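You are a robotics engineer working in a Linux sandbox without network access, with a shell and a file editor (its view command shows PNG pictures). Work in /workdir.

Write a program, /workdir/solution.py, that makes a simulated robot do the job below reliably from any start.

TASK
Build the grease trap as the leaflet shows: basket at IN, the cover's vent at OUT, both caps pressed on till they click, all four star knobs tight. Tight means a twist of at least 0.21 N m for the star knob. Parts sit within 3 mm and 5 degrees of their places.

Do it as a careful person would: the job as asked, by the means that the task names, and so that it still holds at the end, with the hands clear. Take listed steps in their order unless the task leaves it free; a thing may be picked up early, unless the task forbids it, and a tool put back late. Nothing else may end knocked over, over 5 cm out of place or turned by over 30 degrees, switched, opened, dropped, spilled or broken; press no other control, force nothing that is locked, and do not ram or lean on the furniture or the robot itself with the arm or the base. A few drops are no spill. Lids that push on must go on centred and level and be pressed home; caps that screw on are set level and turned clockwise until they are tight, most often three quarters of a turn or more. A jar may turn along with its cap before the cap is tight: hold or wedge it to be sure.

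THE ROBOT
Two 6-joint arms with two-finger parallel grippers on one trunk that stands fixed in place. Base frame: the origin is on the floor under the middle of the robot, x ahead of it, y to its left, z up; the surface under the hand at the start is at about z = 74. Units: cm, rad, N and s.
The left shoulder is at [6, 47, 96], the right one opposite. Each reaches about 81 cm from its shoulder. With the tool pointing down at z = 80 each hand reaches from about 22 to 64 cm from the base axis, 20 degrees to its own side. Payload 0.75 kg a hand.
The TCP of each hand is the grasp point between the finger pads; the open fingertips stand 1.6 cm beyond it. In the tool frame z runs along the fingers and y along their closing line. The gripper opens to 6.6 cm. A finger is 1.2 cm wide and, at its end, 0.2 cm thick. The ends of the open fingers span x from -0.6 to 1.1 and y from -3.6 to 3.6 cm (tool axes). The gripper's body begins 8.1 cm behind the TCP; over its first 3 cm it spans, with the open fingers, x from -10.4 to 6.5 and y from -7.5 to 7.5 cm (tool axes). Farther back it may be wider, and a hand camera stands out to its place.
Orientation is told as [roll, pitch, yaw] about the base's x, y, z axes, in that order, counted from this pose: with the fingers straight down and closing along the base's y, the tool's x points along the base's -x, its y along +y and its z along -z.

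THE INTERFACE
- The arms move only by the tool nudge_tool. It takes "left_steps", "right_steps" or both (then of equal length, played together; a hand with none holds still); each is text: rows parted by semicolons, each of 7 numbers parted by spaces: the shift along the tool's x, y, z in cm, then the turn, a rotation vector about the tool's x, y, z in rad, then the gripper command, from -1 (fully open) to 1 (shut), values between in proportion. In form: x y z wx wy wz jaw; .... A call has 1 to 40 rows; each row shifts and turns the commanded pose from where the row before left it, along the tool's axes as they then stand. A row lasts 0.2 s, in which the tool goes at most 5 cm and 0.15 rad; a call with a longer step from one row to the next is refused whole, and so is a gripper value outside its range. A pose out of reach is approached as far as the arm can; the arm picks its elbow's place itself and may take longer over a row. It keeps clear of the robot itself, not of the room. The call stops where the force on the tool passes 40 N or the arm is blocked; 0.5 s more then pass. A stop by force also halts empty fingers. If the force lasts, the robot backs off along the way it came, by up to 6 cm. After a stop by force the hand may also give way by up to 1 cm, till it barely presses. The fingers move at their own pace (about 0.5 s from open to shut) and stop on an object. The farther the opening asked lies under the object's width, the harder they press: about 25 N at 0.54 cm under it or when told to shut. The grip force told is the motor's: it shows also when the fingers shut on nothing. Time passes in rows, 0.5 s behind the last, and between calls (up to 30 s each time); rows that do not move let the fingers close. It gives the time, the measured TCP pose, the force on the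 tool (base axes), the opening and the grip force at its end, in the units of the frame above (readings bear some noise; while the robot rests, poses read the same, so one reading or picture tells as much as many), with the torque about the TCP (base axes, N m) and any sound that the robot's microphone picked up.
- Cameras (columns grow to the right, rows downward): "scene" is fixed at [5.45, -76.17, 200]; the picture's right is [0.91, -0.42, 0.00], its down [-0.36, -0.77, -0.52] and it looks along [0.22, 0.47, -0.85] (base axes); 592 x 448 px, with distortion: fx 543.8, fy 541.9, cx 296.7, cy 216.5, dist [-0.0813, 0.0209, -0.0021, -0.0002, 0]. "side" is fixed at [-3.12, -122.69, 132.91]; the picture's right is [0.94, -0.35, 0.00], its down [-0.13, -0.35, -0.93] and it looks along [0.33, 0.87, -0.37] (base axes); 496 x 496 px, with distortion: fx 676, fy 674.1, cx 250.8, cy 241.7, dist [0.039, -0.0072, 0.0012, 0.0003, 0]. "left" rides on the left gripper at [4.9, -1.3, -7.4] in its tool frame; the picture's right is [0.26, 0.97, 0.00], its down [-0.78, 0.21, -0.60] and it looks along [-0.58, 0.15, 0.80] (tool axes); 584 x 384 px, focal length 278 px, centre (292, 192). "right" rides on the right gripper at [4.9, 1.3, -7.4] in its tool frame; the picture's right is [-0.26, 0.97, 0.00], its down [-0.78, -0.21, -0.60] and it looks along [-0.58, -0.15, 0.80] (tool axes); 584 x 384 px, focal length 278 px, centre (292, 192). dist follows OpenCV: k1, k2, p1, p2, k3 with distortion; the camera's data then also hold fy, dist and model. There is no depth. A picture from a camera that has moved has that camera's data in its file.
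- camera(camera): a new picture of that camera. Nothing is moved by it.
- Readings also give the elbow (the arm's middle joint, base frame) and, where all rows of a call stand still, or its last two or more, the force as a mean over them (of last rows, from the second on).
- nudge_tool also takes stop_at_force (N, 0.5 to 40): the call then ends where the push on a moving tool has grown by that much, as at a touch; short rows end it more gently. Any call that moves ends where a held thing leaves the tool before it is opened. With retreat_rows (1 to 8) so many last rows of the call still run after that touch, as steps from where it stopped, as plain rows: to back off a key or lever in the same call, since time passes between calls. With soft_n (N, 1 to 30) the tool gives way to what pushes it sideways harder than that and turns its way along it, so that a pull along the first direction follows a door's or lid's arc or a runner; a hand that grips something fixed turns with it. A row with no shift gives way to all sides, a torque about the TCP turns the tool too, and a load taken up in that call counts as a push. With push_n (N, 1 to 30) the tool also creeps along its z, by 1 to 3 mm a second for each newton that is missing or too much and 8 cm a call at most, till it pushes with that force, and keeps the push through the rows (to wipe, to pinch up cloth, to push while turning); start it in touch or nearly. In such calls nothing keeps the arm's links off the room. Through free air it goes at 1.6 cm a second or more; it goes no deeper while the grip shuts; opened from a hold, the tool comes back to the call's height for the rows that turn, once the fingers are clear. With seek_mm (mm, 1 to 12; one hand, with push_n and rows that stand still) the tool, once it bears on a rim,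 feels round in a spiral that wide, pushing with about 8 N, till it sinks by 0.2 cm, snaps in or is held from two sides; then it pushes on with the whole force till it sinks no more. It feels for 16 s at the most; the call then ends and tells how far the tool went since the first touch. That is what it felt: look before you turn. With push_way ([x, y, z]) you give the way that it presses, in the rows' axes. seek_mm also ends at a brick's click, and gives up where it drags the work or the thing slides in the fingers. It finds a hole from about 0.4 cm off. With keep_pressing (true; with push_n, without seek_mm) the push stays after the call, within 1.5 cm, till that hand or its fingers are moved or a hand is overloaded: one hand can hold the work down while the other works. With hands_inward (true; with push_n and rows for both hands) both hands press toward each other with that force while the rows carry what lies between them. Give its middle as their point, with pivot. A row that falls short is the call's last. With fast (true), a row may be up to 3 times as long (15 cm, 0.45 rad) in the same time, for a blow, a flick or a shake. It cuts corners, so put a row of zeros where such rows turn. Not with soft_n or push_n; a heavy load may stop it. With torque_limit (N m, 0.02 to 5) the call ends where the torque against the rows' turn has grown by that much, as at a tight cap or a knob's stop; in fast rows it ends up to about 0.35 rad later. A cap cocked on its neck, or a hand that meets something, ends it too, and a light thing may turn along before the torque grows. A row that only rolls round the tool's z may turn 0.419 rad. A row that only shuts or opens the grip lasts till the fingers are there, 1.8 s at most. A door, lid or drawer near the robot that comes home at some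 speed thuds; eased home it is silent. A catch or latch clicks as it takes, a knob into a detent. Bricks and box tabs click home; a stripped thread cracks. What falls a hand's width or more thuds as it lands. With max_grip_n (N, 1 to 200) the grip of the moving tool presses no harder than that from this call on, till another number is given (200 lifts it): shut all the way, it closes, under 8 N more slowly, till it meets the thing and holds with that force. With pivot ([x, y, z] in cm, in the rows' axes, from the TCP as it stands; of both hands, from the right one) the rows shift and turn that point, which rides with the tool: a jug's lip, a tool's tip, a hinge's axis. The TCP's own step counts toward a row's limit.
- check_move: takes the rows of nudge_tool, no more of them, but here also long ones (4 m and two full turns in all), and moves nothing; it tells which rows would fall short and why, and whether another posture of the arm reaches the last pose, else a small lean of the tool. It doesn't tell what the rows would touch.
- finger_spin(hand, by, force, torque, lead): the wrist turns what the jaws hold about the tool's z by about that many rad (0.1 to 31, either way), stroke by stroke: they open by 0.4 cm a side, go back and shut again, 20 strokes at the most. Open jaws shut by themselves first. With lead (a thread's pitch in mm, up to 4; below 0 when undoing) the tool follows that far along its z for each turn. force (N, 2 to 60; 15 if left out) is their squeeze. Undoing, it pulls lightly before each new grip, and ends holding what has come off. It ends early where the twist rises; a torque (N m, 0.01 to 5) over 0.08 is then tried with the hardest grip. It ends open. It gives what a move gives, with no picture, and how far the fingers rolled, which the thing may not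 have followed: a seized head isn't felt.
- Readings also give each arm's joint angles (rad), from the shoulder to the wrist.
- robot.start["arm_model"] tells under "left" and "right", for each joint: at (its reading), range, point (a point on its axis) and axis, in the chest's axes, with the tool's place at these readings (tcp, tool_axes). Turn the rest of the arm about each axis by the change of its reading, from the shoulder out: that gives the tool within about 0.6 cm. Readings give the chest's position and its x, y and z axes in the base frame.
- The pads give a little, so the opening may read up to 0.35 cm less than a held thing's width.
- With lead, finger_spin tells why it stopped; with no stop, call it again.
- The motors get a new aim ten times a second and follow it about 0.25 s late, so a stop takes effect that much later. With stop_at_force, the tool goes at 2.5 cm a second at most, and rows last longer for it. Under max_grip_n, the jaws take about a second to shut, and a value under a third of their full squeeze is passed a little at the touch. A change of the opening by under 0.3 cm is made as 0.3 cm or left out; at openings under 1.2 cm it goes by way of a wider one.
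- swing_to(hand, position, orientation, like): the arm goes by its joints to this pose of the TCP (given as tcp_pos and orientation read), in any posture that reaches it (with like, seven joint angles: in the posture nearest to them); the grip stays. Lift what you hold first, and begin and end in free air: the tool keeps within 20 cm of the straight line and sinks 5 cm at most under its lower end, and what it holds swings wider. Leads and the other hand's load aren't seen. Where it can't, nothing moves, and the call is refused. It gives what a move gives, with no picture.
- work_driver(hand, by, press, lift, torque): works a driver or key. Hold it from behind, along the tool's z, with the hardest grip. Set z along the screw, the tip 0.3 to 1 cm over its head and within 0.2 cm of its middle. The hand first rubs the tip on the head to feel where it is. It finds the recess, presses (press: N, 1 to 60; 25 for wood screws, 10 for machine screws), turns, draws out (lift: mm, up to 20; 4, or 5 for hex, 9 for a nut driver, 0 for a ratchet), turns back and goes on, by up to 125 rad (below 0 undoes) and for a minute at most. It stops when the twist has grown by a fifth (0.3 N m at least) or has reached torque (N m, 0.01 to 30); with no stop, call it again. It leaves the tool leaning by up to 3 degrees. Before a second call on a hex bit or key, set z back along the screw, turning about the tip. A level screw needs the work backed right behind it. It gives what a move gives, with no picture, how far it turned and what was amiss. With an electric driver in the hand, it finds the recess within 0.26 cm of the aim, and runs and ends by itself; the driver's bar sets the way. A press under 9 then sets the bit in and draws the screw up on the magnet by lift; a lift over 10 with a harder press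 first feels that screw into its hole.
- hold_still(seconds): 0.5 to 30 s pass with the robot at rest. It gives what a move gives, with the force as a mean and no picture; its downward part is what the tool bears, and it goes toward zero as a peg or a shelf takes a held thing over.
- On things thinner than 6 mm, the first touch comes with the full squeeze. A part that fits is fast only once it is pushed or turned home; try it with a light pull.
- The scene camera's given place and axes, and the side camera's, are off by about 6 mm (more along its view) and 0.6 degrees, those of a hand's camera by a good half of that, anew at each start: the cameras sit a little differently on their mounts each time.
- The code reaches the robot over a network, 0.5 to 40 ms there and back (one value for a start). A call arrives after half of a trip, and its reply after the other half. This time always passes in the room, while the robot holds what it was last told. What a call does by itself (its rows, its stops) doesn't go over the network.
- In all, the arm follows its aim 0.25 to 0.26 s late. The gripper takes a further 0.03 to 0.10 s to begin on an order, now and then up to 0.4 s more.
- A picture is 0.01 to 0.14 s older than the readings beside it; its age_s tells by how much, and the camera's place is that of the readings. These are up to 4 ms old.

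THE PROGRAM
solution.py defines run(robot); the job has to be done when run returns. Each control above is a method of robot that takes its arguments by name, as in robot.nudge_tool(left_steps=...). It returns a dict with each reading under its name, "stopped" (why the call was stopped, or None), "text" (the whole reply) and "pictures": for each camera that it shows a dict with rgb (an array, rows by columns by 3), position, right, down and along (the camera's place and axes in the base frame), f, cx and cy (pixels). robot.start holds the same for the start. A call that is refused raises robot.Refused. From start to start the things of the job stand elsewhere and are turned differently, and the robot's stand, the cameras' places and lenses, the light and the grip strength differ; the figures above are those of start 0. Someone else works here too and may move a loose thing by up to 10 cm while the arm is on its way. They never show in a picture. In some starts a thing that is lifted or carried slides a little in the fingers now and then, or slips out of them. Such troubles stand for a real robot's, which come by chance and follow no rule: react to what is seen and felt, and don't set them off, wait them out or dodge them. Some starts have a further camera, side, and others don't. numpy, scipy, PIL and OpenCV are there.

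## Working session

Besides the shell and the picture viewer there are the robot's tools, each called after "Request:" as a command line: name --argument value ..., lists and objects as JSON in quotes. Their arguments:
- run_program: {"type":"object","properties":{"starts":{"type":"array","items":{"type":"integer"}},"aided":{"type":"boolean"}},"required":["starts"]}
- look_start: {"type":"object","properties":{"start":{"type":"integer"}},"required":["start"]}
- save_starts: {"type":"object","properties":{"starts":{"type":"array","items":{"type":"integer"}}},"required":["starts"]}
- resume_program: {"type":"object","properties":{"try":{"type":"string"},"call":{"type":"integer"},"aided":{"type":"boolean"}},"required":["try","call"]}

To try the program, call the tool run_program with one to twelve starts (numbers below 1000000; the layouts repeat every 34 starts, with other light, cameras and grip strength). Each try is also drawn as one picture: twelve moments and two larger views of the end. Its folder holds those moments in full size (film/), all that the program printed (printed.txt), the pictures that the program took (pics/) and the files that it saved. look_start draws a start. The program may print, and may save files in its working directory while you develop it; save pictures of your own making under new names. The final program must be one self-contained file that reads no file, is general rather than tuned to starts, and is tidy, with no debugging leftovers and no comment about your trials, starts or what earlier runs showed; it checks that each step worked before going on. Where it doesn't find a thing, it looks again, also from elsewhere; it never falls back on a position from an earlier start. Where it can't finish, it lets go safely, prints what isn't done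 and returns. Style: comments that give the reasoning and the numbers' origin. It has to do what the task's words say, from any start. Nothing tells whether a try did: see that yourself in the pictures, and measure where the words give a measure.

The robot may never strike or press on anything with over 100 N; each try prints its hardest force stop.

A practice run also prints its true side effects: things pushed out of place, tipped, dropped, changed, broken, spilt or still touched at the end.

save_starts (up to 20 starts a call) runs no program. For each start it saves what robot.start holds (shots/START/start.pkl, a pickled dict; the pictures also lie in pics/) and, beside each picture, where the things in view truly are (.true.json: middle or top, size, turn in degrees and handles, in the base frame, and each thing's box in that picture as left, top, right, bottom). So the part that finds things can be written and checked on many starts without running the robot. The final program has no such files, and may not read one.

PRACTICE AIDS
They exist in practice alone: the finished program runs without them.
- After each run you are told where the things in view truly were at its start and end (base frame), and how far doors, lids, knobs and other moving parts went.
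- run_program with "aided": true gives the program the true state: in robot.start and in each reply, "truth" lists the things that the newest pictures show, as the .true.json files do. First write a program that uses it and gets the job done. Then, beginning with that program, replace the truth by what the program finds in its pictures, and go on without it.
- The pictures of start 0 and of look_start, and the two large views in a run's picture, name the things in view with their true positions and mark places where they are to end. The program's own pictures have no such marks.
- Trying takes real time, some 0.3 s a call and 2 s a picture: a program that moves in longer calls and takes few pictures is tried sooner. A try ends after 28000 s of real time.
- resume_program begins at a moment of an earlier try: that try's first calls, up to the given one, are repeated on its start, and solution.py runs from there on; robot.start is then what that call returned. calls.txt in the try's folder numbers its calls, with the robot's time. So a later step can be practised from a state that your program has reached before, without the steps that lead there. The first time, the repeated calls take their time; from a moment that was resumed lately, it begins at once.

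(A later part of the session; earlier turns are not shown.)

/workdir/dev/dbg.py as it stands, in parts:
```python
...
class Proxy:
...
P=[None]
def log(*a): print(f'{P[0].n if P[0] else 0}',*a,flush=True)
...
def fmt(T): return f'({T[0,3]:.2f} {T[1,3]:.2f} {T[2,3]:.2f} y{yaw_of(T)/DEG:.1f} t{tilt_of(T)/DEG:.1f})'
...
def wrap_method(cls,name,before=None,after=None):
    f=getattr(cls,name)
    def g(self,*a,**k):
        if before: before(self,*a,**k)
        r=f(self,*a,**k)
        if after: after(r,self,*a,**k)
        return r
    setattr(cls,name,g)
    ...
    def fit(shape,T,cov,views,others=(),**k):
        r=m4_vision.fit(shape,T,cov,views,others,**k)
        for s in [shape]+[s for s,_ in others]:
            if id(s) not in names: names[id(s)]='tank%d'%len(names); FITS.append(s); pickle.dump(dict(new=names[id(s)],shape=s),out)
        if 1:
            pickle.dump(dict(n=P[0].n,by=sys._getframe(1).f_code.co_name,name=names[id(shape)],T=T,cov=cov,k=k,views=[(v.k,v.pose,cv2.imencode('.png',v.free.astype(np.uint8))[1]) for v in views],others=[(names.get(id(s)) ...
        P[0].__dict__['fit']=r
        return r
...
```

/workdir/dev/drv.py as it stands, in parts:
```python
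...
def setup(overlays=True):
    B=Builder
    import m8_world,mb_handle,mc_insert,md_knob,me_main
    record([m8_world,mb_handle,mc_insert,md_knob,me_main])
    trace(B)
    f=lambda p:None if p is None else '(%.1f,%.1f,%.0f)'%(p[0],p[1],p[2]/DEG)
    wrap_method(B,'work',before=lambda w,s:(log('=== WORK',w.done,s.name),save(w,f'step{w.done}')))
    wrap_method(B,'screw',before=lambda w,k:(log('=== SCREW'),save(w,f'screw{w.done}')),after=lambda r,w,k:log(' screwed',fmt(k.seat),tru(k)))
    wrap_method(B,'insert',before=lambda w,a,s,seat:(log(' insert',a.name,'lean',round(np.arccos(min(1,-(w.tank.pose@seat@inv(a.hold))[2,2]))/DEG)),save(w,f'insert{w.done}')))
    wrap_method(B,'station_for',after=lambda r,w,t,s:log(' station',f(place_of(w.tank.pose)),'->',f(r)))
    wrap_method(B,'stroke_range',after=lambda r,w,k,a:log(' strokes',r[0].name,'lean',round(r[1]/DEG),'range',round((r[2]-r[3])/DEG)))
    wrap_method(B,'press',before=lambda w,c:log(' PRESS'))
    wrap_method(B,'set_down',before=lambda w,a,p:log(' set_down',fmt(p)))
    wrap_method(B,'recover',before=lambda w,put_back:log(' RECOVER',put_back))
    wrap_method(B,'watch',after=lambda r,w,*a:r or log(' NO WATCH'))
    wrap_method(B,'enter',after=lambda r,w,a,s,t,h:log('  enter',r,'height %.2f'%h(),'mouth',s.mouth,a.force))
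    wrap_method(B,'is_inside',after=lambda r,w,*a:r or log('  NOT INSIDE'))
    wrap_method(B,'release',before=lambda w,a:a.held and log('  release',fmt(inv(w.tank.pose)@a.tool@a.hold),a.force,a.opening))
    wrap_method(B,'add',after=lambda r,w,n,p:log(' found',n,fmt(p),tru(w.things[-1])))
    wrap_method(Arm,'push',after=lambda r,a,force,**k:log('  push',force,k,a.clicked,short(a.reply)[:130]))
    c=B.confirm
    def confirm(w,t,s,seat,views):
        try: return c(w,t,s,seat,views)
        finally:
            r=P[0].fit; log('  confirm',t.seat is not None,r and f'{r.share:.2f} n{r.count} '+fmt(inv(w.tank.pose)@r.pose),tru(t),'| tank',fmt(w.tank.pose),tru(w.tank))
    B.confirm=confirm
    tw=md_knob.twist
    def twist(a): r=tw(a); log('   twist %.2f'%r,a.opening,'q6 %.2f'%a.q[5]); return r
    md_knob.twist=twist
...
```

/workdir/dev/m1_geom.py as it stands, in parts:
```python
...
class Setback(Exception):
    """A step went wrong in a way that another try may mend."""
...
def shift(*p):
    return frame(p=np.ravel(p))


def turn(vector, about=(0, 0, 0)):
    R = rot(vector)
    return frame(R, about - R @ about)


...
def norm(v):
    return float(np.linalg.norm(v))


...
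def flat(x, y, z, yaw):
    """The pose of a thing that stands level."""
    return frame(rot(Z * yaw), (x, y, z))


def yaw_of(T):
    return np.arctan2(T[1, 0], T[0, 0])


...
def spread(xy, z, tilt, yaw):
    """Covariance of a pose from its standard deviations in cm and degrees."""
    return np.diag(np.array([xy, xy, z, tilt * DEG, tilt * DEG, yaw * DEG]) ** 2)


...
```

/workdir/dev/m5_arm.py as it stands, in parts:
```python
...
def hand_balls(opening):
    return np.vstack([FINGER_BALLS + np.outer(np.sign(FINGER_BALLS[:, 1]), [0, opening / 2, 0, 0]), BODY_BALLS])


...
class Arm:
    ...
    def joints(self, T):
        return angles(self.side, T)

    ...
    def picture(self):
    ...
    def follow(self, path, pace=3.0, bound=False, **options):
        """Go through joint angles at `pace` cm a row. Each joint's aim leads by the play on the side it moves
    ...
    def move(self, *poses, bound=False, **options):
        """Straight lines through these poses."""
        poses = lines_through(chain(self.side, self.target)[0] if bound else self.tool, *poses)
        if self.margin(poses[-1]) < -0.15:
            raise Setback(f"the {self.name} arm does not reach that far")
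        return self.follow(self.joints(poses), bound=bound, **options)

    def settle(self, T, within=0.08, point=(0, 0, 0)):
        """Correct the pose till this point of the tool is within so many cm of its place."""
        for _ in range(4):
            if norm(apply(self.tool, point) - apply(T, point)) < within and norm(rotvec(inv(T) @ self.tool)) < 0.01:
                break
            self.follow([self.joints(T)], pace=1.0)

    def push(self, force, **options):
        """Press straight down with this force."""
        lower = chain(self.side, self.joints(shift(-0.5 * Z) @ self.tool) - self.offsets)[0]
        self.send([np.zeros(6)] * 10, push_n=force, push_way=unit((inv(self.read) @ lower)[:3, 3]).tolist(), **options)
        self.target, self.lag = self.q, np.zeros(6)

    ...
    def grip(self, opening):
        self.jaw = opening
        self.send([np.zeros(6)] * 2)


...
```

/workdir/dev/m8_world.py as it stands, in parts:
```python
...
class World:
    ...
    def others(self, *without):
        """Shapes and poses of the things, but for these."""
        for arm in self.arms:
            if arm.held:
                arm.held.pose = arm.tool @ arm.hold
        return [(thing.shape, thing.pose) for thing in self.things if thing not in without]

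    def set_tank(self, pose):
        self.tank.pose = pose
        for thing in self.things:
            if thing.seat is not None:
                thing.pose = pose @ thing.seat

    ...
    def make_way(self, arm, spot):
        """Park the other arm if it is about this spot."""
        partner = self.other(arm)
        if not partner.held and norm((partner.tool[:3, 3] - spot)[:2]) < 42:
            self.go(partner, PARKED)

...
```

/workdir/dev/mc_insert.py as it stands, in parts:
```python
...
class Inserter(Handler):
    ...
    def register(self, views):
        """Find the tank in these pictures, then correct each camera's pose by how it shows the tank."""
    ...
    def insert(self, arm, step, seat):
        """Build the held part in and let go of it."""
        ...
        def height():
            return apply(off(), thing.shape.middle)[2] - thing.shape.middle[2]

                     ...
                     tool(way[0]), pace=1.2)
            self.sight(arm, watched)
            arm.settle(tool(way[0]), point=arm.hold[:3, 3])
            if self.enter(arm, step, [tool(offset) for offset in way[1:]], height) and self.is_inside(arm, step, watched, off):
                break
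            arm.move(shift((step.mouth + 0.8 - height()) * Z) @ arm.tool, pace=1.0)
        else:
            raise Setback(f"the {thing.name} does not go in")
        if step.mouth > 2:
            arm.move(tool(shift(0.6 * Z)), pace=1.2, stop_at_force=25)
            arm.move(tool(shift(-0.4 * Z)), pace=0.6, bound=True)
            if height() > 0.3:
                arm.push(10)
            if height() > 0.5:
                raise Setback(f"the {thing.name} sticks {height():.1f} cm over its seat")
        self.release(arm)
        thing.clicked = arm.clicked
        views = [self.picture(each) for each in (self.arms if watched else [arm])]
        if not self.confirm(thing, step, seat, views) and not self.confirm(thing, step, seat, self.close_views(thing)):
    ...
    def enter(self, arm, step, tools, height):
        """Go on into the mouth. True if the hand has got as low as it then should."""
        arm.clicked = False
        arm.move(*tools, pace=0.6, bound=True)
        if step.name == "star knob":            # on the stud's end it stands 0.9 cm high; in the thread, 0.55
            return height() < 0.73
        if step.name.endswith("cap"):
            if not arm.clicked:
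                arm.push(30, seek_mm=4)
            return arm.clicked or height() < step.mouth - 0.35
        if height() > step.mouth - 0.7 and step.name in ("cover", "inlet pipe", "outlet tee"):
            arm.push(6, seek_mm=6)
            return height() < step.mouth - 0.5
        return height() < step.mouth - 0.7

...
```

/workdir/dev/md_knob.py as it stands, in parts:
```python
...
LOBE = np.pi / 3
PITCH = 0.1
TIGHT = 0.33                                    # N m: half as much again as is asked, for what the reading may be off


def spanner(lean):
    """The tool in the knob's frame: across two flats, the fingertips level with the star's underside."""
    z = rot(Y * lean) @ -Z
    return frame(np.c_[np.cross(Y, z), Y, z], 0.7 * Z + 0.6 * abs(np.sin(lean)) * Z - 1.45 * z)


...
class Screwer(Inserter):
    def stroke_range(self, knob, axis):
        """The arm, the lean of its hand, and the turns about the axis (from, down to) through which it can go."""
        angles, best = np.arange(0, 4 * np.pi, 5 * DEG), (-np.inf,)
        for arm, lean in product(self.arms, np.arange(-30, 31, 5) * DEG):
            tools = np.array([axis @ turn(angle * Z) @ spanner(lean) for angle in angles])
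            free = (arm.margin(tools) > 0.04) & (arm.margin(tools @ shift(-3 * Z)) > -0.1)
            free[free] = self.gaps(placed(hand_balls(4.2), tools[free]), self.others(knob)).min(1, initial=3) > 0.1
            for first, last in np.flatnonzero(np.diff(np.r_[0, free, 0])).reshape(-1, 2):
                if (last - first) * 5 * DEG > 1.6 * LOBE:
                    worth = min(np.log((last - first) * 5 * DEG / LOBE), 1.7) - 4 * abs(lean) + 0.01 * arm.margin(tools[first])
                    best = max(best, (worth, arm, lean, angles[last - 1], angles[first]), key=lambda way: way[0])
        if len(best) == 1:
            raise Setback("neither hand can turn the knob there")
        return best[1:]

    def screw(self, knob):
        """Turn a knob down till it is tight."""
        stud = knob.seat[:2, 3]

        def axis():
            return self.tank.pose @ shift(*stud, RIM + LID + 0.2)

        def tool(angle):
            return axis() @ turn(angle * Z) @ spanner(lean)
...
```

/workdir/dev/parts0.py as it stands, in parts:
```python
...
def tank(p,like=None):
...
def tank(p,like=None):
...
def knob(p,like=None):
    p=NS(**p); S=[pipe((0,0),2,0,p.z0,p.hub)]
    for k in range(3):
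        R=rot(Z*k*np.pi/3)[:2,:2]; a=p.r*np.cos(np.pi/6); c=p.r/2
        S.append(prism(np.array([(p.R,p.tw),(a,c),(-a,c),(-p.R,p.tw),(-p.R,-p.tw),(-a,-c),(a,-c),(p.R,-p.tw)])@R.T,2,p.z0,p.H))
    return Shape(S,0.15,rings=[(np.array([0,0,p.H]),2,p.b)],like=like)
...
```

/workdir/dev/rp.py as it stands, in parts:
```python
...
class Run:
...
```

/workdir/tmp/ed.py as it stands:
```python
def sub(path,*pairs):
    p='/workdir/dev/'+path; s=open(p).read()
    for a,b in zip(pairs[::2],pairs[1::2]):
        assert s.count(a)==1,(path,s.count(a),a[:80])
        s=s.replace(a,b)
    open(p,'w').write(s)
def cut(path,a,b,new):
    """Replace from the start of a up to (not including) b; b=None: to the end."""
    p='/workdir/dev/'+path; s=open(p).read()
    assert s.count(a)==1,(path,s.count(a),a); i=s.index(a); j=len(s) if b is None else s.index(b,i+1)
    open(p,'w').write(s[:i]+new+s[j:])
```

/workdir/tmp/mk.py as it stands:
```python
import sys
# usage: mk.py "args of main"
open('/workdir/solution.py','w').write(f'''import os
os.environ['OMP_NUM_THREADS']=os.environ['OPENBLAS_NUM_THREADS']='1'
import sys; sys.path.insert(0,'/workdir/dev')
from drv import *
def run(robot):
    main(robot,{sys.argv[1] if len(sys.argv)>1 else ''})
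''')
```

```bash
cd /workdir; cut -c1-170 runs/026_start29/out.txt | head -90
```

```text
378 === WORK 7 rodding cap
378 CK step7 0s cpu2
378  station (39.6,-5.5,99) -> None
383  rec rodding cap True (34.89 21.51 74.60 y-0.0 t0.0) E[ 0.19  0.01 -0.15] Y-4 T0
383  take left rodding cap 77
387   took 3.52 lean 0 E[ 0.2   0.07 -0.12] Y-4 T0
388  insert left lean 0
388 CK insert7 747s cpu8
389   held 0.74 n38 (27.35 0.40 2.10 y-98.7 t1.5) hold [-0.12  0.04  2.33] E[ 0.26  0.09 -0.15] Y-4 T1 | tank E[ 0.13  0.   -0.03] Y99 T0
394   held 0.48 n75 (9.82 -0.06 13.82 y-120.0 t4.3) hold [-0.04  0.01  2.29] E[ 0.14  0.07 -0.1 ] Y-25 T3 | tank E[0.05 0.1  0.09] Y99 T0
397   held 0.60 n72 (9.56 0.03 11.37 y-120.0 t0.9) hold [-0.03 -0.    2.29] E[ 0.18  0.07 -0.04] Y-25 T2 | tank E[0.05 0.1  0.1 ] Y99 T0
403    STOP nudge_tool stopped in row 10 (left hand): it sank and bears again, or is held from two sides; the commanded pose is now the measured one
403    SOUND heard: snap snap
403   push 30 {'seek_mm': 4} True the left tool went since the first touch: [0.12, -0.27, -0.16] | heard: snap | stopped in row 10 (left hand): it sank and bears ag
403   enter True height 0.02 mouth 0.7 [-0.1 -0.9  1. ]
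403   release (9.14 -0.23 10.12 y-119.5 t1.5) [-0.1 -0.9  1. ] 3.52
407   confirm True 0.62 n127 (9.60 -0.04 10.10 y-120.0 t0.3) E[ 0.11  0.09 -0.13] Y-25 T0 | tank (39.66 -5.78 74.19 y98.6 t0.4) E[0.15 0.07 0.09] Y99 T0
407 === WORK 8 cover
407 CK step8 772s cpu10
407  station (39.7,-5.8,99) -> (37.5,1.0,90)
412  rec tank True (39.65 -5.71 74.15 y98.5 t0.1) E[0.15 0.11 0.05] Y99 T0
413  take right tank 9
418   took 0.29 lean 1 E[ 0.2   0.12 -0.02] Y99 T0
420   release (7.03 1.31 -0.03 y-8.4 t0.3) [ 8.6  3.6 -3.3] 0.29
427  rec tank True (37.55 1.15 74.19 y89.7 t0.2) E[0.17 0.05 0.09] Y90 T0
431  rec cover True (55.76 29.95 74.69 y-90.3 t0.3) E[ 0.28 -0.05 -0.08] Y-90 T0
431  take left cover 14
437   took 1.57 lean 8 E[ 0.23 -0.21 -0.11] Y-90 T0
438  insert left lean 8
438 CK insert8 836s cpu13
439   held 0.55 n115 (28.75 -17.93 1.42 y179.7 t0.5) hold [0.44 0.03 3.46] E[ 0.26 -0.3  -0.13] Y-90 T0 | tank E[0.17 0.05 0.09] Y90 T0
443   held 0.68 n315 (0.22 0.03 16.21 y0.1 t2.2) hold [ 0.38 -0.05  3.56] E[ 0.13  0.05 -0.13] Y90 T2 | tank E[0.11 0.09 0.03] Y90 T0
445   held 0.69 n363 (0.05 -0.14 14.48 y0.1 t0.2) hold [ 0.38 -0.04  3.57] E[ 0.06  0.04 -0.06] Y90 T0 | tank E[0.11 0.09 0.03] Y90 T0
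450   enter True height 0.45 mouth 1.4 [-1.9  0.4 -1.3]
450   release (-0.07 0.15 13.25 y0.1 t0.5) [-1.9  0.4 -1.3] 1.57
454   confirm True 0.55 n574 (-0.00 0.00 12.80 y0.0 t0.0) E[ 0.11  0.03 -0.03] Y90 T0 | tank (37.55 1.13 74.14 y89.5 t0.5) E[0.08 0.03 0.04] Y90 T0
454 === WORK 9 star knob
454 CK step9 860s cpu15
454  station (37.5,1.1,89) -> None
459  rec star knob True (34.10 32.84 74.55 y171.7 t44.9) E[ 0.23  0.04 -0.08] Y-117 T46
459  take left star knob 89
464   took 2.82 lean 8 E[ 0.32 -0.04 -0.03] Y-117 T46
465  insert left lean 38
465 CK insert9 888s cpu18
466   held 0.44 n164 (31.53 3.57 2.09 y83.3 t44.0) hold [0.63 0.03 2.06] E[ 0.38 -0.01 -0.03] Y-117 T45 | tank E[ 0.11  0.03 -0.03] Y90 T0
471   held 0.44 n250 (-9.63 -8.84 15.04 y-121.0 t1.5) hold [0.78 0.24 2.03] E[ 0.1   0.25 -0.01] Y30 T2 | tank E[0.13 0.18 0.13] Y90 T0
474   held 0.41 n247 (-9.98 -8.88 14.55 y-116.0 t0.6) hold [0.72 0.2  2.06] E[ 0.15  0.23 -0.01] Y36 T2 | tank E[0.12 0.18 0.13] Y90 T0
479   enter False height 0.95 mouth 0.9 [-8.2  9.3  1.1]
483   held 0.44 n243 (-9.91 -8.97 14.81 y-117.6 t0.9) hold [0.81 0.17 2.01] E[ 0.12  0.26 -0.03] Y33 T2 | tank E[0.11 0.16 0.16] Y90 T0
486   enter True height 0.59 mouth 0.9 [-7.8  6.4 -1.2]
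486   release (-9.93 -9.02 13.89 y-154.6 t0.8) [-7.8  6.4 -1.2] 2.75
490   confirm True 0.41 n404 (-9.96 -8.96 13.89 y-154.3 t0.8) E[ 0.07  0.12 -0.01] Y-3 T0 | tank (37.27 1.39 74.35 y90.0 t0.5) E[0.07 0.11 0.18] Y90 T0
490 === SCREW
490 CK screw9 929s cpu19
490  strokes right lean 0 range 325
501    twist 0.07 2.72 q6 2.77
510    twist 0.09 2.82 q6 2.77
519    twist 0.13 2.72 q6 2.79
star knob: the knob is not seen on its stud
522  RECOVER False
530  rec closed tank True (37.35 0.56 74.21 y87.6 t0.1) E[0.13 0.06 0.04] Y88 T0
530 === WORK 9 star knob
530 CK step9 1045s cpu21
530 === SCREW
530 CK screw9 1045s cpu21
530  strokes right lean 0 range 325
star knob: the knob is not seen on its stud
534  RECOVER True
542  rec closed tank True (37.36 0.55 74.24 y87.6 t0.1) E[0.13 0.05 0.07] Y88 T0
542 === WORK 9 star knob
542 CK step9 1086s cpu22
542 === SCREW
542 CK screw9 1086s cpu22
542  strokes right lean 0 range 325
star knob: the knob is not seen on its stud
546  RECOVER False
554  rec closed tank True (37.34 0.55 74.25 y87.5 t0.1) E[0.11 0.05 0.08] Y88 T0
554 === WORK 9 star knob
554 CK step9 1127s cpu23
554 === SCREW
554 CK screw9 1127s cpu23
554  strokes right lean 0 range 325
star knob: the knob is not seen on its stud
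558  RECOVER True
566  rec closed tank True (37.32 0.54 74.25 y87.5 t0.1) E[0.1  0.04 0.08] Y88 T0
566 === WORK 9 star knob
566 CK step9 1168s cpu24
566 === SCREW
566 CK screw9 1168s cpu24
566  strokes right lean 0 range 325
```

```bash
cd /workdir; export OMP_NUM_THREADS=1 OPENBLAS_NUM_THREADS=1; python - <<'E'
import sys; sys.path.insert(0,'dev')
from rp import *
R=Run('026')
for f in R.fits:
    if 488<f.n<536: print(f.n,f.by,f.name,[v[0] for v in f.views],f.res and (fmt(f.res[0]),round(f.res[1],2),f.res[2]),[ (t['centre'],t['yaw']) for t in f.truth if t['name']==('star knob' if f.name=='star knob' else 'grease trap cover') and t['centre'][2]>85])
E
python dev/rp.py 026 1.5 2 493 504 513 522 534 490 > /dev/null
```

```text
490 register tank16 [37, 38] ('(37.27 1.39 74.35 y90.0 t0.5)', np.float64(0.55), 391) [([37.3, 1.2, 89.0], 90.0)]
490 register tank16 [37] ('(37.26 1.39 74.36 y90.0 t0.4)', np.float64(0.72), 33) [([37.3, 1.2, 89.0], 90.0)]
490 register tank16 [38] ('(37.26 1.41 74.35 y90.0 t0.6)', np.float64(0.55), 359) [([37.3, 1.2, 89.0], 90.0)]
490 confirm star knob [37, 38] ('(46.33 -8.64 88.12 y-64.3 t0.6)', np.float64(0.41), 404) [([46.2, -8.8, 88.9], -3.0)]
494 register tank16 [39] ('(37.51 1.15 74.30 y89.7 t0.4)', np.float64(0.54), 317) [([37.3, 1.2, 89.0], 90.0)]
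494 look star knob [39] ('(46.48 -8.89 88.26 y-63.3 t0.3)', np.float64(0.48), 186) [([46.2, -8.8, 88.9], -3.0)]
504 register tank16 [40] ('(37.57 0.89 74.31 y89.0 t0.2)', np.float64(0.55), 281) [([37.3, 0.8, 89.0], 89.0)]
504 look star knob [40] ('(46.47 -9.28 88.23 y-122.4 t0.1)', np.float64(0.37), 194) [([46.1, -9.2, 88.8], 118.0)]
513 register tank16 [41] ('(37.57 0.73 74.32 y88.5 t0.1)', np.float64(0.56), 282) [([37.3, 0.7, 89.0], 89.0)]
513 look star knob [41] ('(46.34 -9.50 88.13 y-117.9 t0.1)', np.float64(0.38), 196) [([46.1, -9.4, 88.7], -177.0)]
522 register tank16 [42] ('(37.44 0.51 74.32 y87.6 t0.1)', np.float64(0.57), 269) [([37.2, 0.5, 89.0], 88.0)]
522 look star knob [42] ('(45.88 -9.91 88.02 y-133.6 t0.1)', np.float64(0.19), 194) [([45.8, -9.8, 88.7], -83.0)]
530 recognise tank16 [43, 44] ('(37.35 0.56 74.21 y87.6 t0.1)', np.float64(0.66), 1142) [([37.2, 0.5, 89.0], 88.0)]
530 <genexpr> tank16 [43, 44] ('(37.35 0.56 74.21 y87.6 t0.1)', np.float64(0.64), 1185) [([37.2, 0.5, 89.0], 88.0)]
530 <genexpr> tank16 [43, 44] ('(37.35 0.56 74.21 y87.6 t0.1)', np.float64(0.64), 1185) [([37.2, 0.5, 89.0], 88.0)]
534 register tank16 [45] ('(37.45 0.52 74.33 y87.6 t0.2)', np.float64(0.57), 294) [([37.2, 0.5, 89.0], 88.0)]
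534 look star knob [45] ('(45.96 -9.91 88.23 y-133.2 t0.2)', np.float64(0.14), 196) [([45.8, -9.8, 88.7], -83.0)]Traceback (most recent call last):
  File "/workdir/dev/rp.py", line 31, in <module>
    f=F[int(k[0]) if k else -1]; sh,T,cov,views,others=R.get(f)
      ~^^^^^^^^^^^^^^^^^^^^^^^^
IndexError: list index out of range
```

```bash
cd /workdir; export OMP_NUM_THREADS=1 OPENBLAS_NUM_THREADS=1; python dev/rp.py 026 2 3 494:150,50,450,300 504:150,50,450,300 513:150,50,450,300 522:150,50,450,300 534:150,50,450,300 474:150,50,450,300 > /dev/null
```

```text
(no output)
```

View /workdir/tmp/a.png

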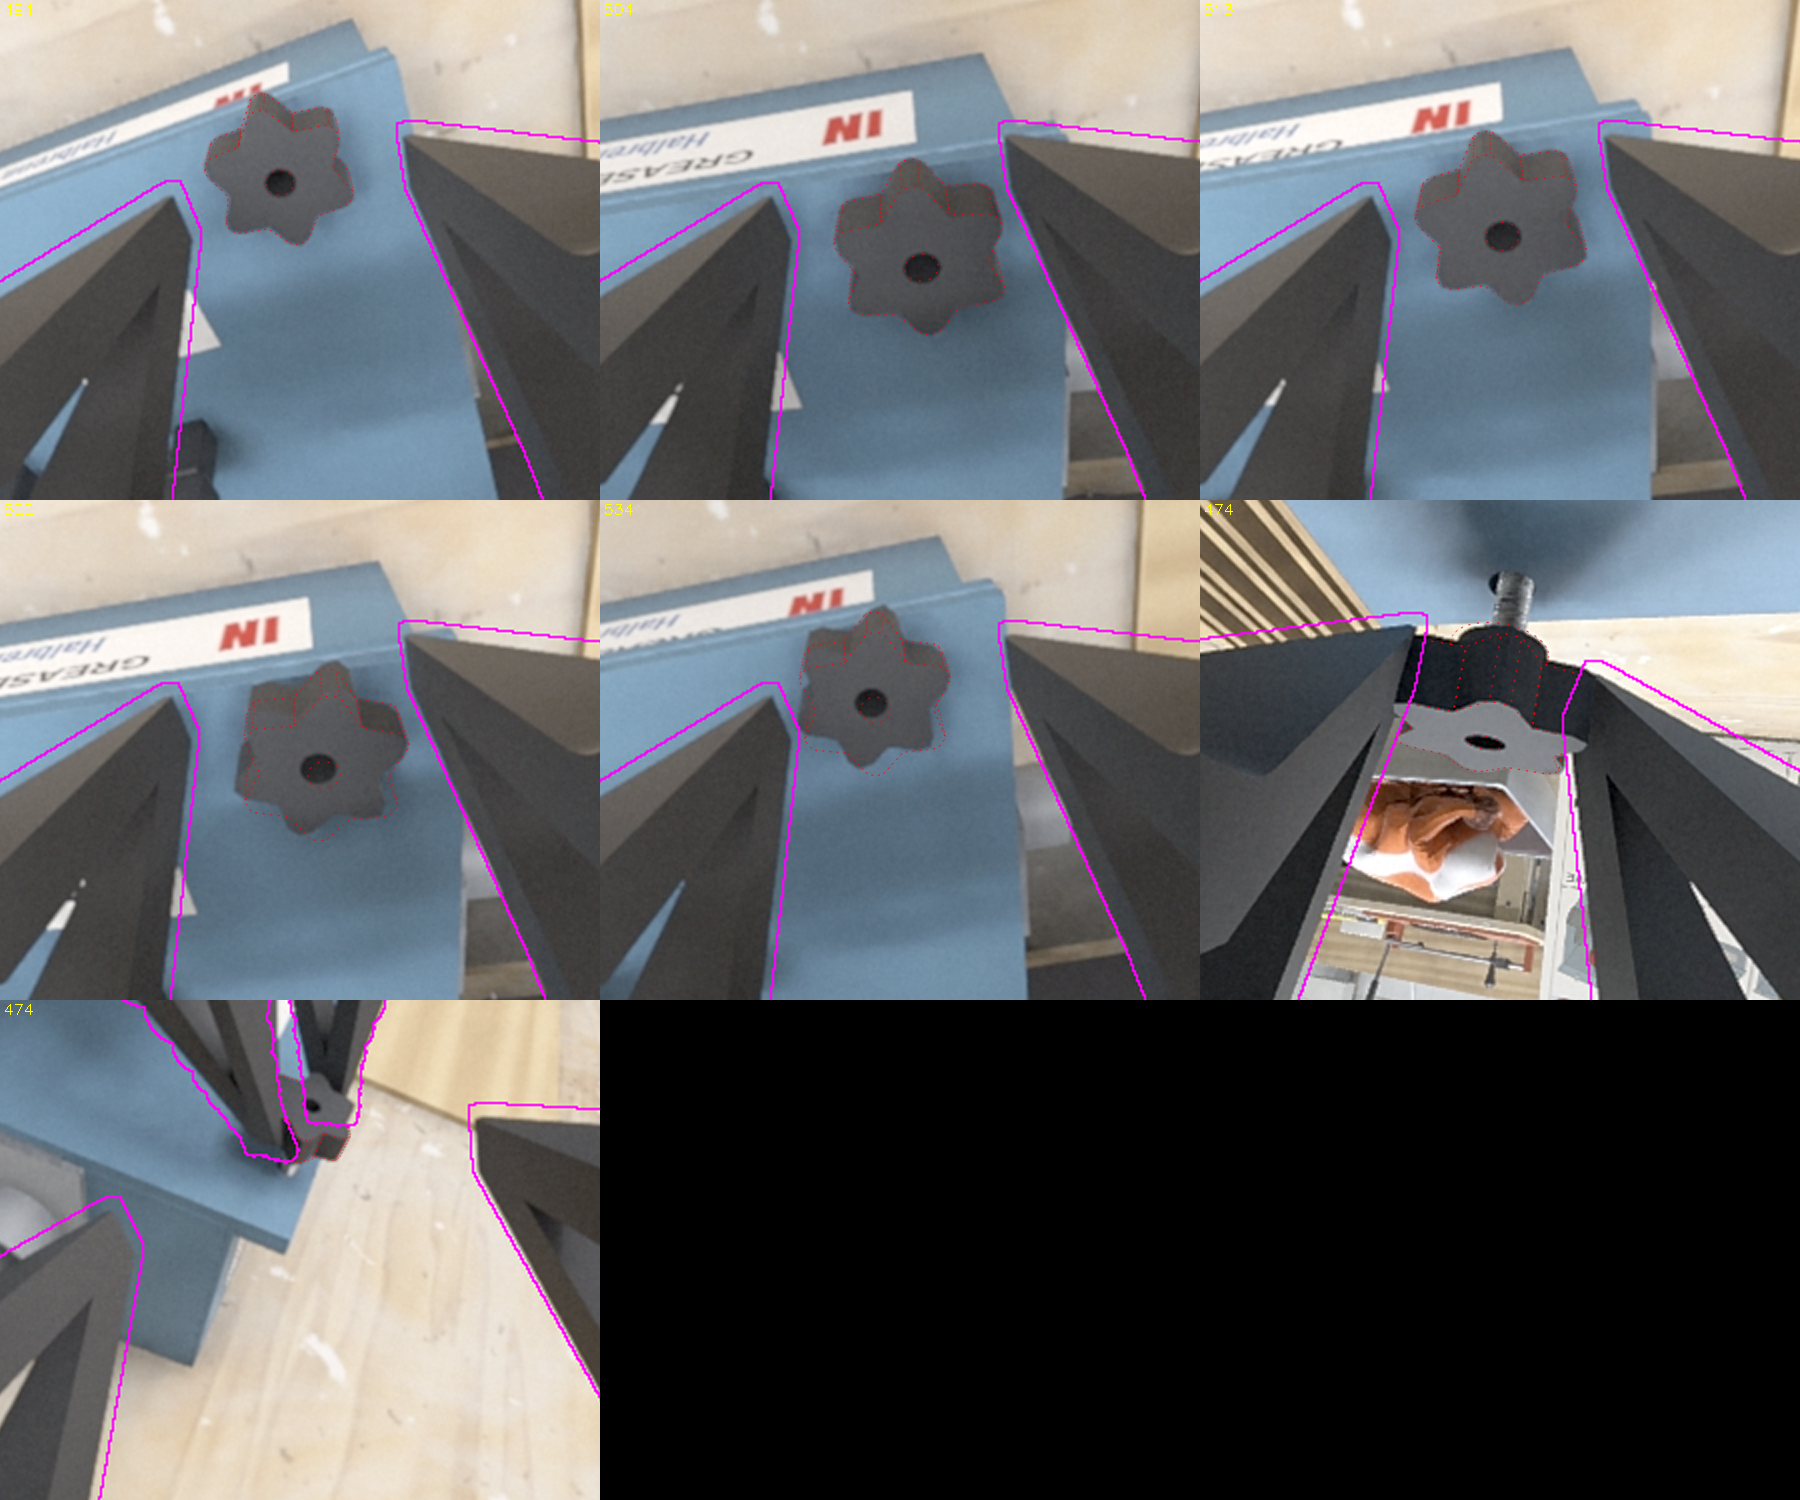

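```bash
cd /workdir; python - <<'E'
import sys; sys.path.insert(0,'/workdir/tmp')
from ed import *
sub('md_knob.py','hand_balls(4.2)','hand_balls(WIDE)','''PITCH = 0.1
''','''PITCH = 0.1
WIDE = 5.2                                      # opened so far, the fingers pass a cm outside the lobes
''')
cut('md_knob.py','    def screw(',None,'''    def see_knob(self, arm, knob):
        """Follow the tank, which wanders a little with each stroke, and see how the knob stands on its stud."""
        views, stud = [self.picture(arm)], knob.seat[:2, 3]
        self.register(views)
        fits = [fit(knob.shape, knob.pose @ turn(k * LOBE / 3 * Z), spread(0.15, 0.2, 0.5, 7), views, self.others(knob))
                for k in range(3)]
        found = max(filter(None, fits), key=lambda found: found.score, default=None)
        seen = found and inv(self.tank.pose) @ found.pose
        if not found or found.share < 0.27 or norm(seen[:2, 3] - stud) > 0.5:
            raise Setback("the knob is not seen on its stud")
        knob.seat = flat(*stud, seen[2, 3], yaw_of(seen))
        self.set_tank(self.tank.pose @ shift(*(seen[:2, 3] - stud), 0))

    def screw(self, knob):
        """Turn a knob down till it is tight."""
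        stud, bias, frictions = knob.seat[:2, 3], np.zeros(3), []

        def tool(angle):
            return shift(bias) @ self.tank.pose @ shift(*stud, RIM + LID + 0.2) @ turn(angle * Z) @ spanner(lean)

        def arc(a, b):
            return arm.joints(np.array([tool(angle) for angle in np.linspace(a, b, int(abs(b - a) / 0.1) + 2)[1:]]))

        def flats():
            """The hand's turn at which a stroke begins."""
            return first - (first - yaw_of(knob.seat)) % LOBE

        arm, lean, first, last = self.stroke_range(knob, self.tank.pose @ shift(*stud, RIM + LID + 0.2))
        self.make_way(arm, knob.middle)
        arm.jaw = WIDE
        self.go(arm, tool(flats()) @ shift(-3 * Z))
        self.see_knob(arm, knob)
        arm.move(tool(flats()) @ shift(-3 * Z), tool(flats()), pace=1.2)
        for _ in range(int(70 / (first - last - LOBE))):            # the thread is 40 rad long
            angle, before = flats(), knob.middle
            arm.settle(tool(angle))
            arm.grip(0.0)
            if not 2.5 < arm.opening < 3.2:
                raise Setback("the fingers missed the knob")
            if arm.follow(arc(angle, last), pace=3.2, bound=True, torque_limit=0.15):
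                frictions.append(twist(arm))
                now = last
            else:
                now = angle + 0.3 - (0.3 - yaw_of(inv(tool(angle) @ inv(spanner(lean))) @ arm.tool @ inv(spanner(lean)))
                                     ) % (2 * np.pi)
                # In free strokes the reading is all friction; what comes on top of that is the knob's. That
                # grows by 0.01 N m a degree, so if 45 degrees more do not bring it, the stop had another cause.
                aim, over = TIGHT * np.cos(lean) + (np.median(frictions) if len(frictions) > 2 else 0.13), 0
                end = max(last, now - 45 * DEG)
                while now > end + 0.02 and over < 2:
                    arm.follow(arc(now, now - 0.06), pace=1.0, bound=True)
                    now, over = now - 0.06, over + 1 if twist(arm) > aim - 0.03 else 0
                if over == 2:
                    arm.grip(WIDE)
                    arm.move(arm.tool @ shift(-3 * Z), pace=1.5)
                    return self.see_knob(arm, knob)
            knob.seat = flat(*stud, knob.seat[2, 3] - PITCH * (angle - now) / (2 * np.pi), now)
            arm.grip(WIDE)
            arm.follow(arc(now, flats()), pace=3.2)
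            self.see_knob(arm, knob)
            # Where the hand has drawn the knob, there its true middle is: aim the other way by as much.
            bias = np.clip(bias - 0.6 * (knob.middle - before) * [1, 1, 0], -0.35, 0.35)
        raise Setback("the knob does not get tight")
''')
sub('mc_insert.py','''        if step.mouth > 2:
            arm.move(tool(shift(0.6 * Z)), pace=1.2, stop_at_force=25)
''','''        if step.mouth > 1.2:                    # caps and knobs are as far down as they go
            if height() > 1.0:
                arm.move(tool(shift(0.6 * Z)), pace=1.2, stop_at_force=25)
''','''                arm.push(30, seek_mm=4)
''','''                arm.push(30, **({"seek_mm": 4} if height() > step.mouth - 0.2 else {}))
''','''        if step.name.endswith("cap"):
            if not''','''        if step.name.endswith("cap"):
            if not''')
sub('drv.py',"    wrap_method(B,'set_down'","    wrap_method(B,'see_knob',after=lambda r,w,a,k:log('   knob',fmt(k.seat),[(t['centre'],t['yaw']) for t in P[0].truth if t['name']=='star knob' and norm(k.middle-t['centre'])<2],'%.2f'%P[0].fit.share))\n    wrap_method(B,'set_down'",
"    wrap_method(Arm,'push',","    wrap_method(Arm,'push',before=lambda a,force,**k:log('  prepush',a.force),")
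E
python tmp/mk.py "'026_start29',490"; cd dev; python -c "import drv"
```

```text
(no output)
```

Request:
resume_program --try "026_start29" --call 490 --aided true

```text
start 29: the program ran to its end; ended at 2204 s after 516 calls; force stops 0; side effects: none; picture: runs/027_start29/film.png
truly, at the start (base frame, cm): grease trap tank middle [43.8, -2.3, 81.2], turned 100.0 degrees; strainer basket middle [57.4, -48.1, 80.6], turned -120.0 degrees; weir plate middle [57.5, -23.4, 80.9], turned -90.0 degrees; scum plate middle [57.5, -30.6, 80.9], turned -90.0 degrees; weir plate middle [57.5, -27.0, 80.9], turned -90.0 degrees; scum plate middle [57.5, -34.2, 80.9], turned -90.0 degrees; inlet pipe middle [41.0, -25.9, 79.2], turned -90.0 degrees; outlet tee middle [33.3, -55.6, 76.3], turned -15.0 degrees; grease trap cover middle [55.5, 30.0, 76.8], turned -90.0 degrees; rodding cap middle [34.7, 21.5, 75.9], turned -4.0 degrees; star knob middle [45.3, 48.9, 74.8], turned -92.0 degrees; star knob middle [36.8, 49.1, 74.8], turned 45.0 degrees; star knob middle [42.5, 34.4, 75.6], turned 180.0 degrees; star knob middle [33.3, 32.8, 75.2], turned -116.0 degrees; vent cap middle [39.5, 19.0, 75.6], turned -180.0 degrees; lid board middle [50.0, 30.0, 74.4], turned -90.0 degrees
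truly, at the end (base frame, cm): grease trap tank middle [38.2, 1.0, 81.2], turned 89.0 degrees; strainer basket middle [38.2, -7.7, 80.3], turned -91.0 degrees; weir plate middle [38.3, -3.1, 80.5], turned -91.0 degrees; scum plate middle [38.3, 5.7, 80.5], turned -91.0 degrees; weir plate middle [38.3, 2.7, 80.5], turned -91.0 degrees; scum plate middle [38.3, -0.2, 80.5], turned -91.0 degrees; inlet pipe middle [38.0, -11.9, 83.6], turned -91.0 degrees; outlet tee middle [38.4, 12.6, 81.2], turned 89.0 degrees; grease trap cover middle [38.1, 0.9, 89.0], turned 89.0 degrees; rodding cap middle [38.4, 10.6, 85.4], turned -35.0 degrees; star knob middle [29.1, -8.9, 88.3], turned 89.0 degrees; star knob middle [47.3, 10.8, 88.3], turned 55.0 degrees; star knob middle [29.5, 11.1, 88.3], turned 83.0 degrees; star knob middle [46.9, -9.2, 88.3], turned -11.0 degrees; vent cap middle [38.3, 10.5, 88.7], turned 148.0 degrees
```

```bash
cd /workdir; cut -c1-125 runs/027_start29/out.txt | awk '/twist/{printf "%s/%s ", $3,$4; next} {print}' | cut -c1-260 | head -170
```

```text
490 === WORK 9 star knob
490 CK step9 0s cpu0
490 === SCREW
490 CK screw9 0s cpu0
490  strokes right lean 0 range 325
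494    knob (-10.00 -8.90 14.07 y-158.6 t0.0) [([46.2, -8.8, 88.9], -9.0)] 0.46
0.07/2.72 504    knob (-10.00 -8.90 13.99 y155.2 t0.0) [([46.1, -9.1, 88.8], 65.0)] 0.14
0.05/2.72 513    knob (-10.00 -8.90 13.79 y153.6 t0.0) [([46.4, -9.1, 88.7], 124.0)] 0.36
0.15/2.78 522    knob (-10.00 -8.90 13.74 y153.3 t0.0) [([46.4, -9.1, 88.6], -176.0)] 0.35
0.08/2.72 531    knob (-10.00 -8.90 13.61 y155.1 t0.0) [([46.6, -9.0, 88.6], -115.0)] 0.37
0.07/2.82 540    knob (-10.00 -8.90 13.57 y156.0 t0.0) [([46.7, -9.1, 88.5], -53.0)] 0.09
0.10/2.82 546    knob (-10.00 -8.90 13.48 y154.6 t0.0) [([46.7, -9.1, 88.4], 5.0)] 0.38
0.12/2.72 555    knob (-10.00 -8.90 13.42 y155.5 t0.0) [([46.7, -9.0, 88.3], 66.0)] 0.37
561    STOP nudge_tool stopped in row 11 (right hand): the torque grew by the amount asked; the commanded pose is now the mea
0.30/2.72 0.32/2.72 0.38/2.72 0.42/2.72 0.44/2.72 569    knob (-10.00 -8.90 13.51 y-160.4 t0.0) [([46.7, -9.0, 88.3], -10.0)] 0.50
569  screwed (-10.00 -8.90 13.51 y-160.4 t0.0) E[-0.01 -0.13  0.19] Y-10 T0
569 === WORK 10 star knob
569 CK step10 1146s cpu3
569  station (37.8,0.9,90) -> None
573  rec star knob True (45.60 48.89 73.81 y28.1 t0.0) E[ 0.3  -0.01 -0.19] Y-92 T0
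573  take left star knob 179
star knob: the star knob is no longer where it was
575  RECOVER False
580  rec closed tank True (37.78 0.97 74.24 y90.1 t0.0) E[0.18 0.06 0.07] Y90 T0
580 === WORK 10 star knob
580 CK step10 1175s cpu8
580  station (37.8,1.0,90) -> None
584  rec star knob False (45.60 48.89 73.81 y28.1 t0.0) E[-1.7  -6.41 -0.19] Y-92 T0
590  rec star knob True (47.68 55.31 73.80 y27.8 t0.0) E[ 0.38  0.01 -0.2 ] Y-92 T0
590  take left star knob 179
595   took 2.72 lean 22 E[ 0.34 -0.19 -0.07] Y-92 T0
596  insert left lean 22
596 CK insert10 1214s cpu14
597   held 0.40 n141 (53.96 -9.99 1.23 y-61.9 t0.9) hold [ 0.55 -0.05  2.01] E[ 0.4  -0.44 -0.01] Y-92 T0 | tank E[0.18 0.06 
star knob: the star knob is not seen in the fingers
602  RECOVER True
604  set_down (47.64 55.11 73.93 y28.0 t0.1)
606   held 0.41 n138 (53.98 -10.12 2.49 y-62.4 t0.5) hold [ 0.53 -0.05  2.06] E[ 0.39 -0.39 -0.04] Y-92 T1 | tank E[0.16 0.09
607   release (54.21 -10.27 -0.33 y-62.1 t0.2) [-6.9 -1.5 11. ] 2.72
614  rec closed tank True (37.77 0.97 74.23 y90.1 t0.0) E[0.17 0.06 0.06] Y90 T0
614 === WORK 10 star knob
614 CK step10 1256s cpu16
614  station (37.8,1.0,90) -> None
618  rec star knob True (47.86 55.67 73.76 y27.4 t0.0) E[ 0.46 -0.03 -0.24] Y-92 T0
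618  take left star knob 179
623   took 2.72 lean 22 E[ 0.39 -0.24 -0.09] Y-92 T0
624  insert left lean 22
624 CK insert10 1282s cpu21
625   held 0.40 n139 (54.23 -10.09 1.32 y-61.4 t0.8) hold [ 0.5  -0.05  1.92] E[ 0.45 -0.37 -0.01] Y-91 T0 | tank E[0.17 0.06
star knob: the star knob is not seen in the fingers
630  RECOVER False
636  rec closed tank True (37.79 1.02 74.12 y90.2 t0.1) E[ 0.18  0.09 -0.05] Y90 T0
636 === WORK 10 star knob
636 CK step10 1313s cpu23
636  insert left lean 23
636 CK insert10 1313s cpu23
637   held 0.41 n139 (54.15 -9.54 2.60 y-61.3 t2.3) hold [ 0.51 -0.05  1.94] E[ 0.37 -0.38  0.04] Y-91 T2 | tank E[ 0.18  0.0
642   held 0.33 n264 (-10.31 8.67 14.84 y149.0 t2.3) hold [0.02 0.1  2.05] E[0.24 0.01 0.37] Y120 T2 | tank E[0.2  0.06 0.43]
645   held 0.35 n273 (-9.61 8.50 14.57 y149.6 t0.6) hold [0.02 0.07 2.04] E[ 0.26 -0.01  0.32] Y121 T3 | tank E[0.22 0.05 0.4
650   enter True height 0.61 mouth 0.9 [-1.8  3.1  4.6]
650   release (-10.10 8.81 13.91 y115.5 t0.6) [-1.8  3.1  4.6] 2.72
654   confirm True 0.40 n396 (-9.98 8.80 13.78 y116.9 t0.9) E[0.03 0.03 0.21] Y87 T0 | tank (37.69 1.03 74.44 y90.2 t0.5) E[0
654 === SCREW
654 CK screw10 1344s cpu24
654  strokes right lean 0 range 325
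658    knob (-10.00 8.90 13.78 y116.7 t0.0) [([28.9, -9.1, 88.9], 87.0)] 0.42
0.06/2.75 669    knob (-10.00 8.90 13.72 y174.8 t0.0) [([28.9, -8.9, 88.8], 145.0)] 0.12
0.12/2.82 678    knob (-10.00 8.90 13.64 y169.2 t0.0) [([29.2, -9.0, 88.7], -160.0)] 0.37
0.10/2.72 687    knob (-10.00 8.90 13.56 y170.8 t0.0) [([29.3, -9.2, 88.6], -98.0)] 0.37
0.09/2.82 696    knob (-10.00 8.90 13.47 y172.5 t0.0) [([29.0, -9.2, 88.6], -36.0)] 0.15
0.12/2.78 705    knob (-10.00 8.90 13.36 y169.6 t0.0) [([29.1, -9.3, 88.5], 21.0)] 0.37
0.06/2.69 714    knob (-10.00 8.90 13.28 y170.5 t0.0) [([29.4, -9.3, 88.4], 82.0)] 0.35
0.11/2.78 723    knob (-10.00 8.90 13.22 y172.9 t0.0) [([29.3, -9.2, 88.3], 144.0)] 0.19
729    STOP nudge_tool stopped in row 6 (right hand): the torque grew by the amount asked; the commanded pose is now the meas
0.22/2.82 0.25/2.82 0.26/2.82 0.36/2.82 0.41/2.82 0.46/2.82 738    knob (-10.00 8.90 13.62 y179.4 t0.0) [([29.2, -9.0, 88.3], 90.0)] 0.10
738  screwed (-10.00 8.90 13.62 y179.4 t0.0) E[ 0.15 -0.17  0.17] Y90 T0
738 === WORK 11 star knob
738 CK step11 1571s cpu27
738  station (38.2,1.0,90) -> None
742  rec star knob True (37.20 49.13 73.84 y44.5 t0.0) E[ 0.4   0.03 -0.16] Y45 T0
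742  take left star knob 202
750   took 2.78 lean 8 E[ 0.32  0.21 -0.01] Y45 T0
751  insert left lean 7
751 CK insert11 1598s cpu31
752   held 0.45 n147 (48.43 1.04 1.06 y-44.9 t1.7) hold [0.14 0.03 2.28] E[0.3  0.17 0.04] Y45 T2 | tank E[ 0.36 -0.18 -0.03]
757   held 0.42 n251 (10.43 -9.17 14.87 y0.2 t1.7) hold [0.01 0.12 2.61] E[ 0.16  0.05 -0.15] Y90 T1 | tank E[ 0.16 -0.01 -0.
760   held 0.40 n244 (10.24 -8.65 14.24 y0.5 t0.7) hold [0.04 0.11 2.59] E[ 0.15  0.05 -0.17] Y90 T2 | tank E[ 0.16 -0.03 -0.
765   enter False height 0.91 mouth 0.9 [-8.   5.2  2. ]
769   held 0.41 n252 (10.25 -8.72 14.18 y-0.3 t0.7) hold [0.02 0.12 2.62] E[ 0.12  0.09 -0.15] Y89 T2 | tank E[ 0.15 -0.   -0
772   enter True height 0.54 mouth 0.9 [-8.5  6.7  0.7]
772   release (10.06 -9.12 13.84 y-34.1 t0.3) [-8.5  6.7  0.7] 2.78
776   confirm True 0.44 n407 (10.10 -8.99 13.90 y-34.5 t1.0) E[ 0.08  0.   -0.17] Y55 T0 | tank (38.01 1.08 74.07 y90.1 t0.5)
776 === SCREW
776 CK screw11 1636s cpu32
776  strokes left lean 0 range 325
779    knob (10.00 -8.90 14.03 y-34.8 t0.0) [([46.9, 11.0, 88.9], 55.0)] 0.18
0.10/2.78 790    knob (10.00 -8.90 13.85 y64.2 t0.0) [([47.0, 11.0, 88.8], 94.0)] 0.42
0.12/2.72 799    knob (10.00 -8.90 13.76 y65.4 t0.0) [([47.0, 11.1, 88.7], 155.0)] 0.18
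0.10/2.78 807    knob (10.00 -8.90 13.72 y67.1 t0.0) [([47.1, 11.0, 88.6], -144.0)] 0.12
0.13/2.78 815    knob (10.00 -8.90 13.63 y64.5 t0.0) [([47.0, 11.1, 88.5], -86.0)] 0.42
0.10/2.72 824    knob (10.00 -8.90 13.50 y64.5 t0.0) [([46.9, 11.2, 88.5], -25.0)] 0.39
0.11/2.78 833    knob (10.00 -8.90 13.51 y66.3 t0.0) [([47.1, 11.1, 88.4], 36.0)] 0.12
0.14/2.82 842    knob (10.00 -8.90 13.35 y64.1 t0.0) [([47.0, 11.3, 88.3], 94.0)] 0.45
848    STOP nudge_tool stopped in row 5 (left hand): the torque grew by the amount asked; the commanded pose is now the measu
0.39/2.72 0.31/2.72 0.39/2.72 0.44/2.72 0.44/2.72 856    knob (10.00 -8.90 13.55 y87.0 t0.0) [([47.1, 11.2, 88.3], 56.0)] 0.48
856  screwed (10.00 -8.90 13.55 y87.0 t0.0) E[ 0.13 -0.19  0.24] Y56 T0
856 === WORK 12 star knob
856 CK step12 1842s cpu34
856  station (38.1,1.0,89) -> None
860  rec star knob True (42.76 34.40 74.65 y-0.3 t0.0) E[ 0.26  0.01 -0.15] Y180 T0
860  take left star knob 119
865   took 2.72 lean 0 E[ 0.17 -0.04 -0.02] Y180 T0
866  insert left lean 1
866 CK insert12 1864s cpu39
867   held 0.51 n134 (33.58 -3.92 2.42 y-89.4 t0.4) hold [ 0.08 -0.02  2.29] E[ 0.16 -0.07  0.02] Y-180 T0 | tank E[ 0.04 -0.
872   held 0.38 n219 (10.11 8.82 15.56 y-149.6 t3.2) hold [0.03 0.03 2.57] E[ 0.15  0.16 -0.09] Y119 T1 | tank E[ 0.07  0.03 
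875   held 0.39 n221 (10.05 8.74 14.68 y-149.8 t0.7) hold [0.07 0.1  2.57] E[ 0.21  0.16 -0.09] Y119 T2 | tank E[ 0.07  0.07 
879   enter False height 0.98 mouth 0.9 [-3.3  3.9  5.7]
883   held 0.36 n221 (9.89 8.93 14.64 y-149.8 t1.0) hold [0.04 0.02 2.58] E[ 0.09  0.14 -0.13] Y119 T1 | tank E[ 0.05  0.08 -
888   enter True height 0.64 mouth 0.9 [-0.9  3.1  5. ]
888   release (9.97 8.81 13.94 y175.9 t0.1) [-0.9  3.1  5. ] 2.72
892   confirm True 0.43 n395 (10.11 8.78 13.92 y175.8 t0.8) E[ 0.2   0.03 -0.26] Y85 T0 | tank (38.44 1.27 74.05 y89.4 t0.6) 
892 === SCREW
892 CK screw12 1906s cpu42
892  strokes left lean 0 range 325
896    knob (10.00 8.90 14.06 y174.9 t0.0) [([29.3, 11.3, 88.9], 85.0)] 0.40
0.10/2.72 906    knob (10.00 8.90 14.04 y51.7 t0.0) [([29.4, 11.2, 88.8], 141.0)] 0.42
0.10/2.75 915    knob (10.00 8.90 13.94 y52.7 t0.0) [([29.2, 11.5, 88.7], -158.0)] 0.15
0.09/2.78 924    knob (10.00 8.90 13.77 y49.9 t0.0) [([28.9, 11.5, 88.6], -101.0)] 0.42
0.12/2.72 933    knob (10.00 8.90 13.77 y52.0 t0.0) [([29.1, 11.7, 88.6], -39.0)] 0.23
0.08/2.66 942    knob (10.00 8.90 13.72 y53.2 t0.0) [([29.2, 11.6, 88.5], 22.0)] 0.12
0.15/2.78 951    knob (10.00 8.90 13.63 y50.5 t0.0) [([29.4, 11.5, 88.4], 79.0)] 0.32
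0.09/2.72 960    knob (10.00 8.90 13.49 y51.8 t0.0) [([29.2, 11.3, 88.3], 140.0)] 0.12
966    STOP nudge_tool stopped in row 9 (left hand): the torque grew by the amount asked; the commanded pose is now the measu
0.23/2.72 0.32/2.72 0.41/2.72 0.47/2.72 973    knob (10.00 8.90 13.63 y54.0 t0.0) [([29.3, 11.4, 88.3], 83.0)] 0.43
973  screwed (10.00 8.90 13.63 y54.0 t0.0) E[-0.01 -0.06  0.27] Y83 T0
973 === WORK 13 vent cap
973 CK step13 2139s cpu45
973  station (38.0,1.1,89) -> None
977  rec vent cap True (39.71 18.91 74.68 y0.0 t0.0) E[ 0.21 -0.09 -0.12] Y180 T0
977  take left vent cap 449
984   took 2.72 lean 23 E[ 0.19 -0.08 -0.13] Y180 T0
985  insert left lean 23
985 CK insert13 2162s cpu51
986   held 0.87 n28 (17.95 -1.16 1.94 y-88.5 t0.8) hold [-0.4   0.03  2.09] E[ 0.19 -0.08 -0.1 ] Y-180 T1 | tank E[0.05 0.03 
992   held 0.63 n57 (9.72 0.07 16.45 y-119.7 t0.9) hold [-0.35  0.02  2.01] E[ 0.13 -0.04  0.07] Y149 T1 | tank E[0.17 0.05 0
995   held 0.65 n57 (9.42 -0.09 15.15 y-120.3 t0.7) hold [-0.36  0.03  2.03] E[ 0.1  -0.04  0.05] Y148 T1 | tank E[0.19 0.05 
998   prepush [ 2.5 -0.1  6.2]
999    SOUND heard: snap snap
999   push 30 {} True heard: snap
999   enter True height -0.21 mouth 1.0 [-2.8  6.8 28.7]
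999   release (9.19 -0.18 13.44 y-119.6 t2.3) [-2.8  6.8 28.7] 2.69
1003   confirm True 0.62 n93 (9.56 0.05 13.74 y-120.0 t0.3) E[ 0.22  0.01 -0.07] Y148 T0 | tank (38.32 0.88 74.20 y88.6 t0.2)
1006 DONE
```

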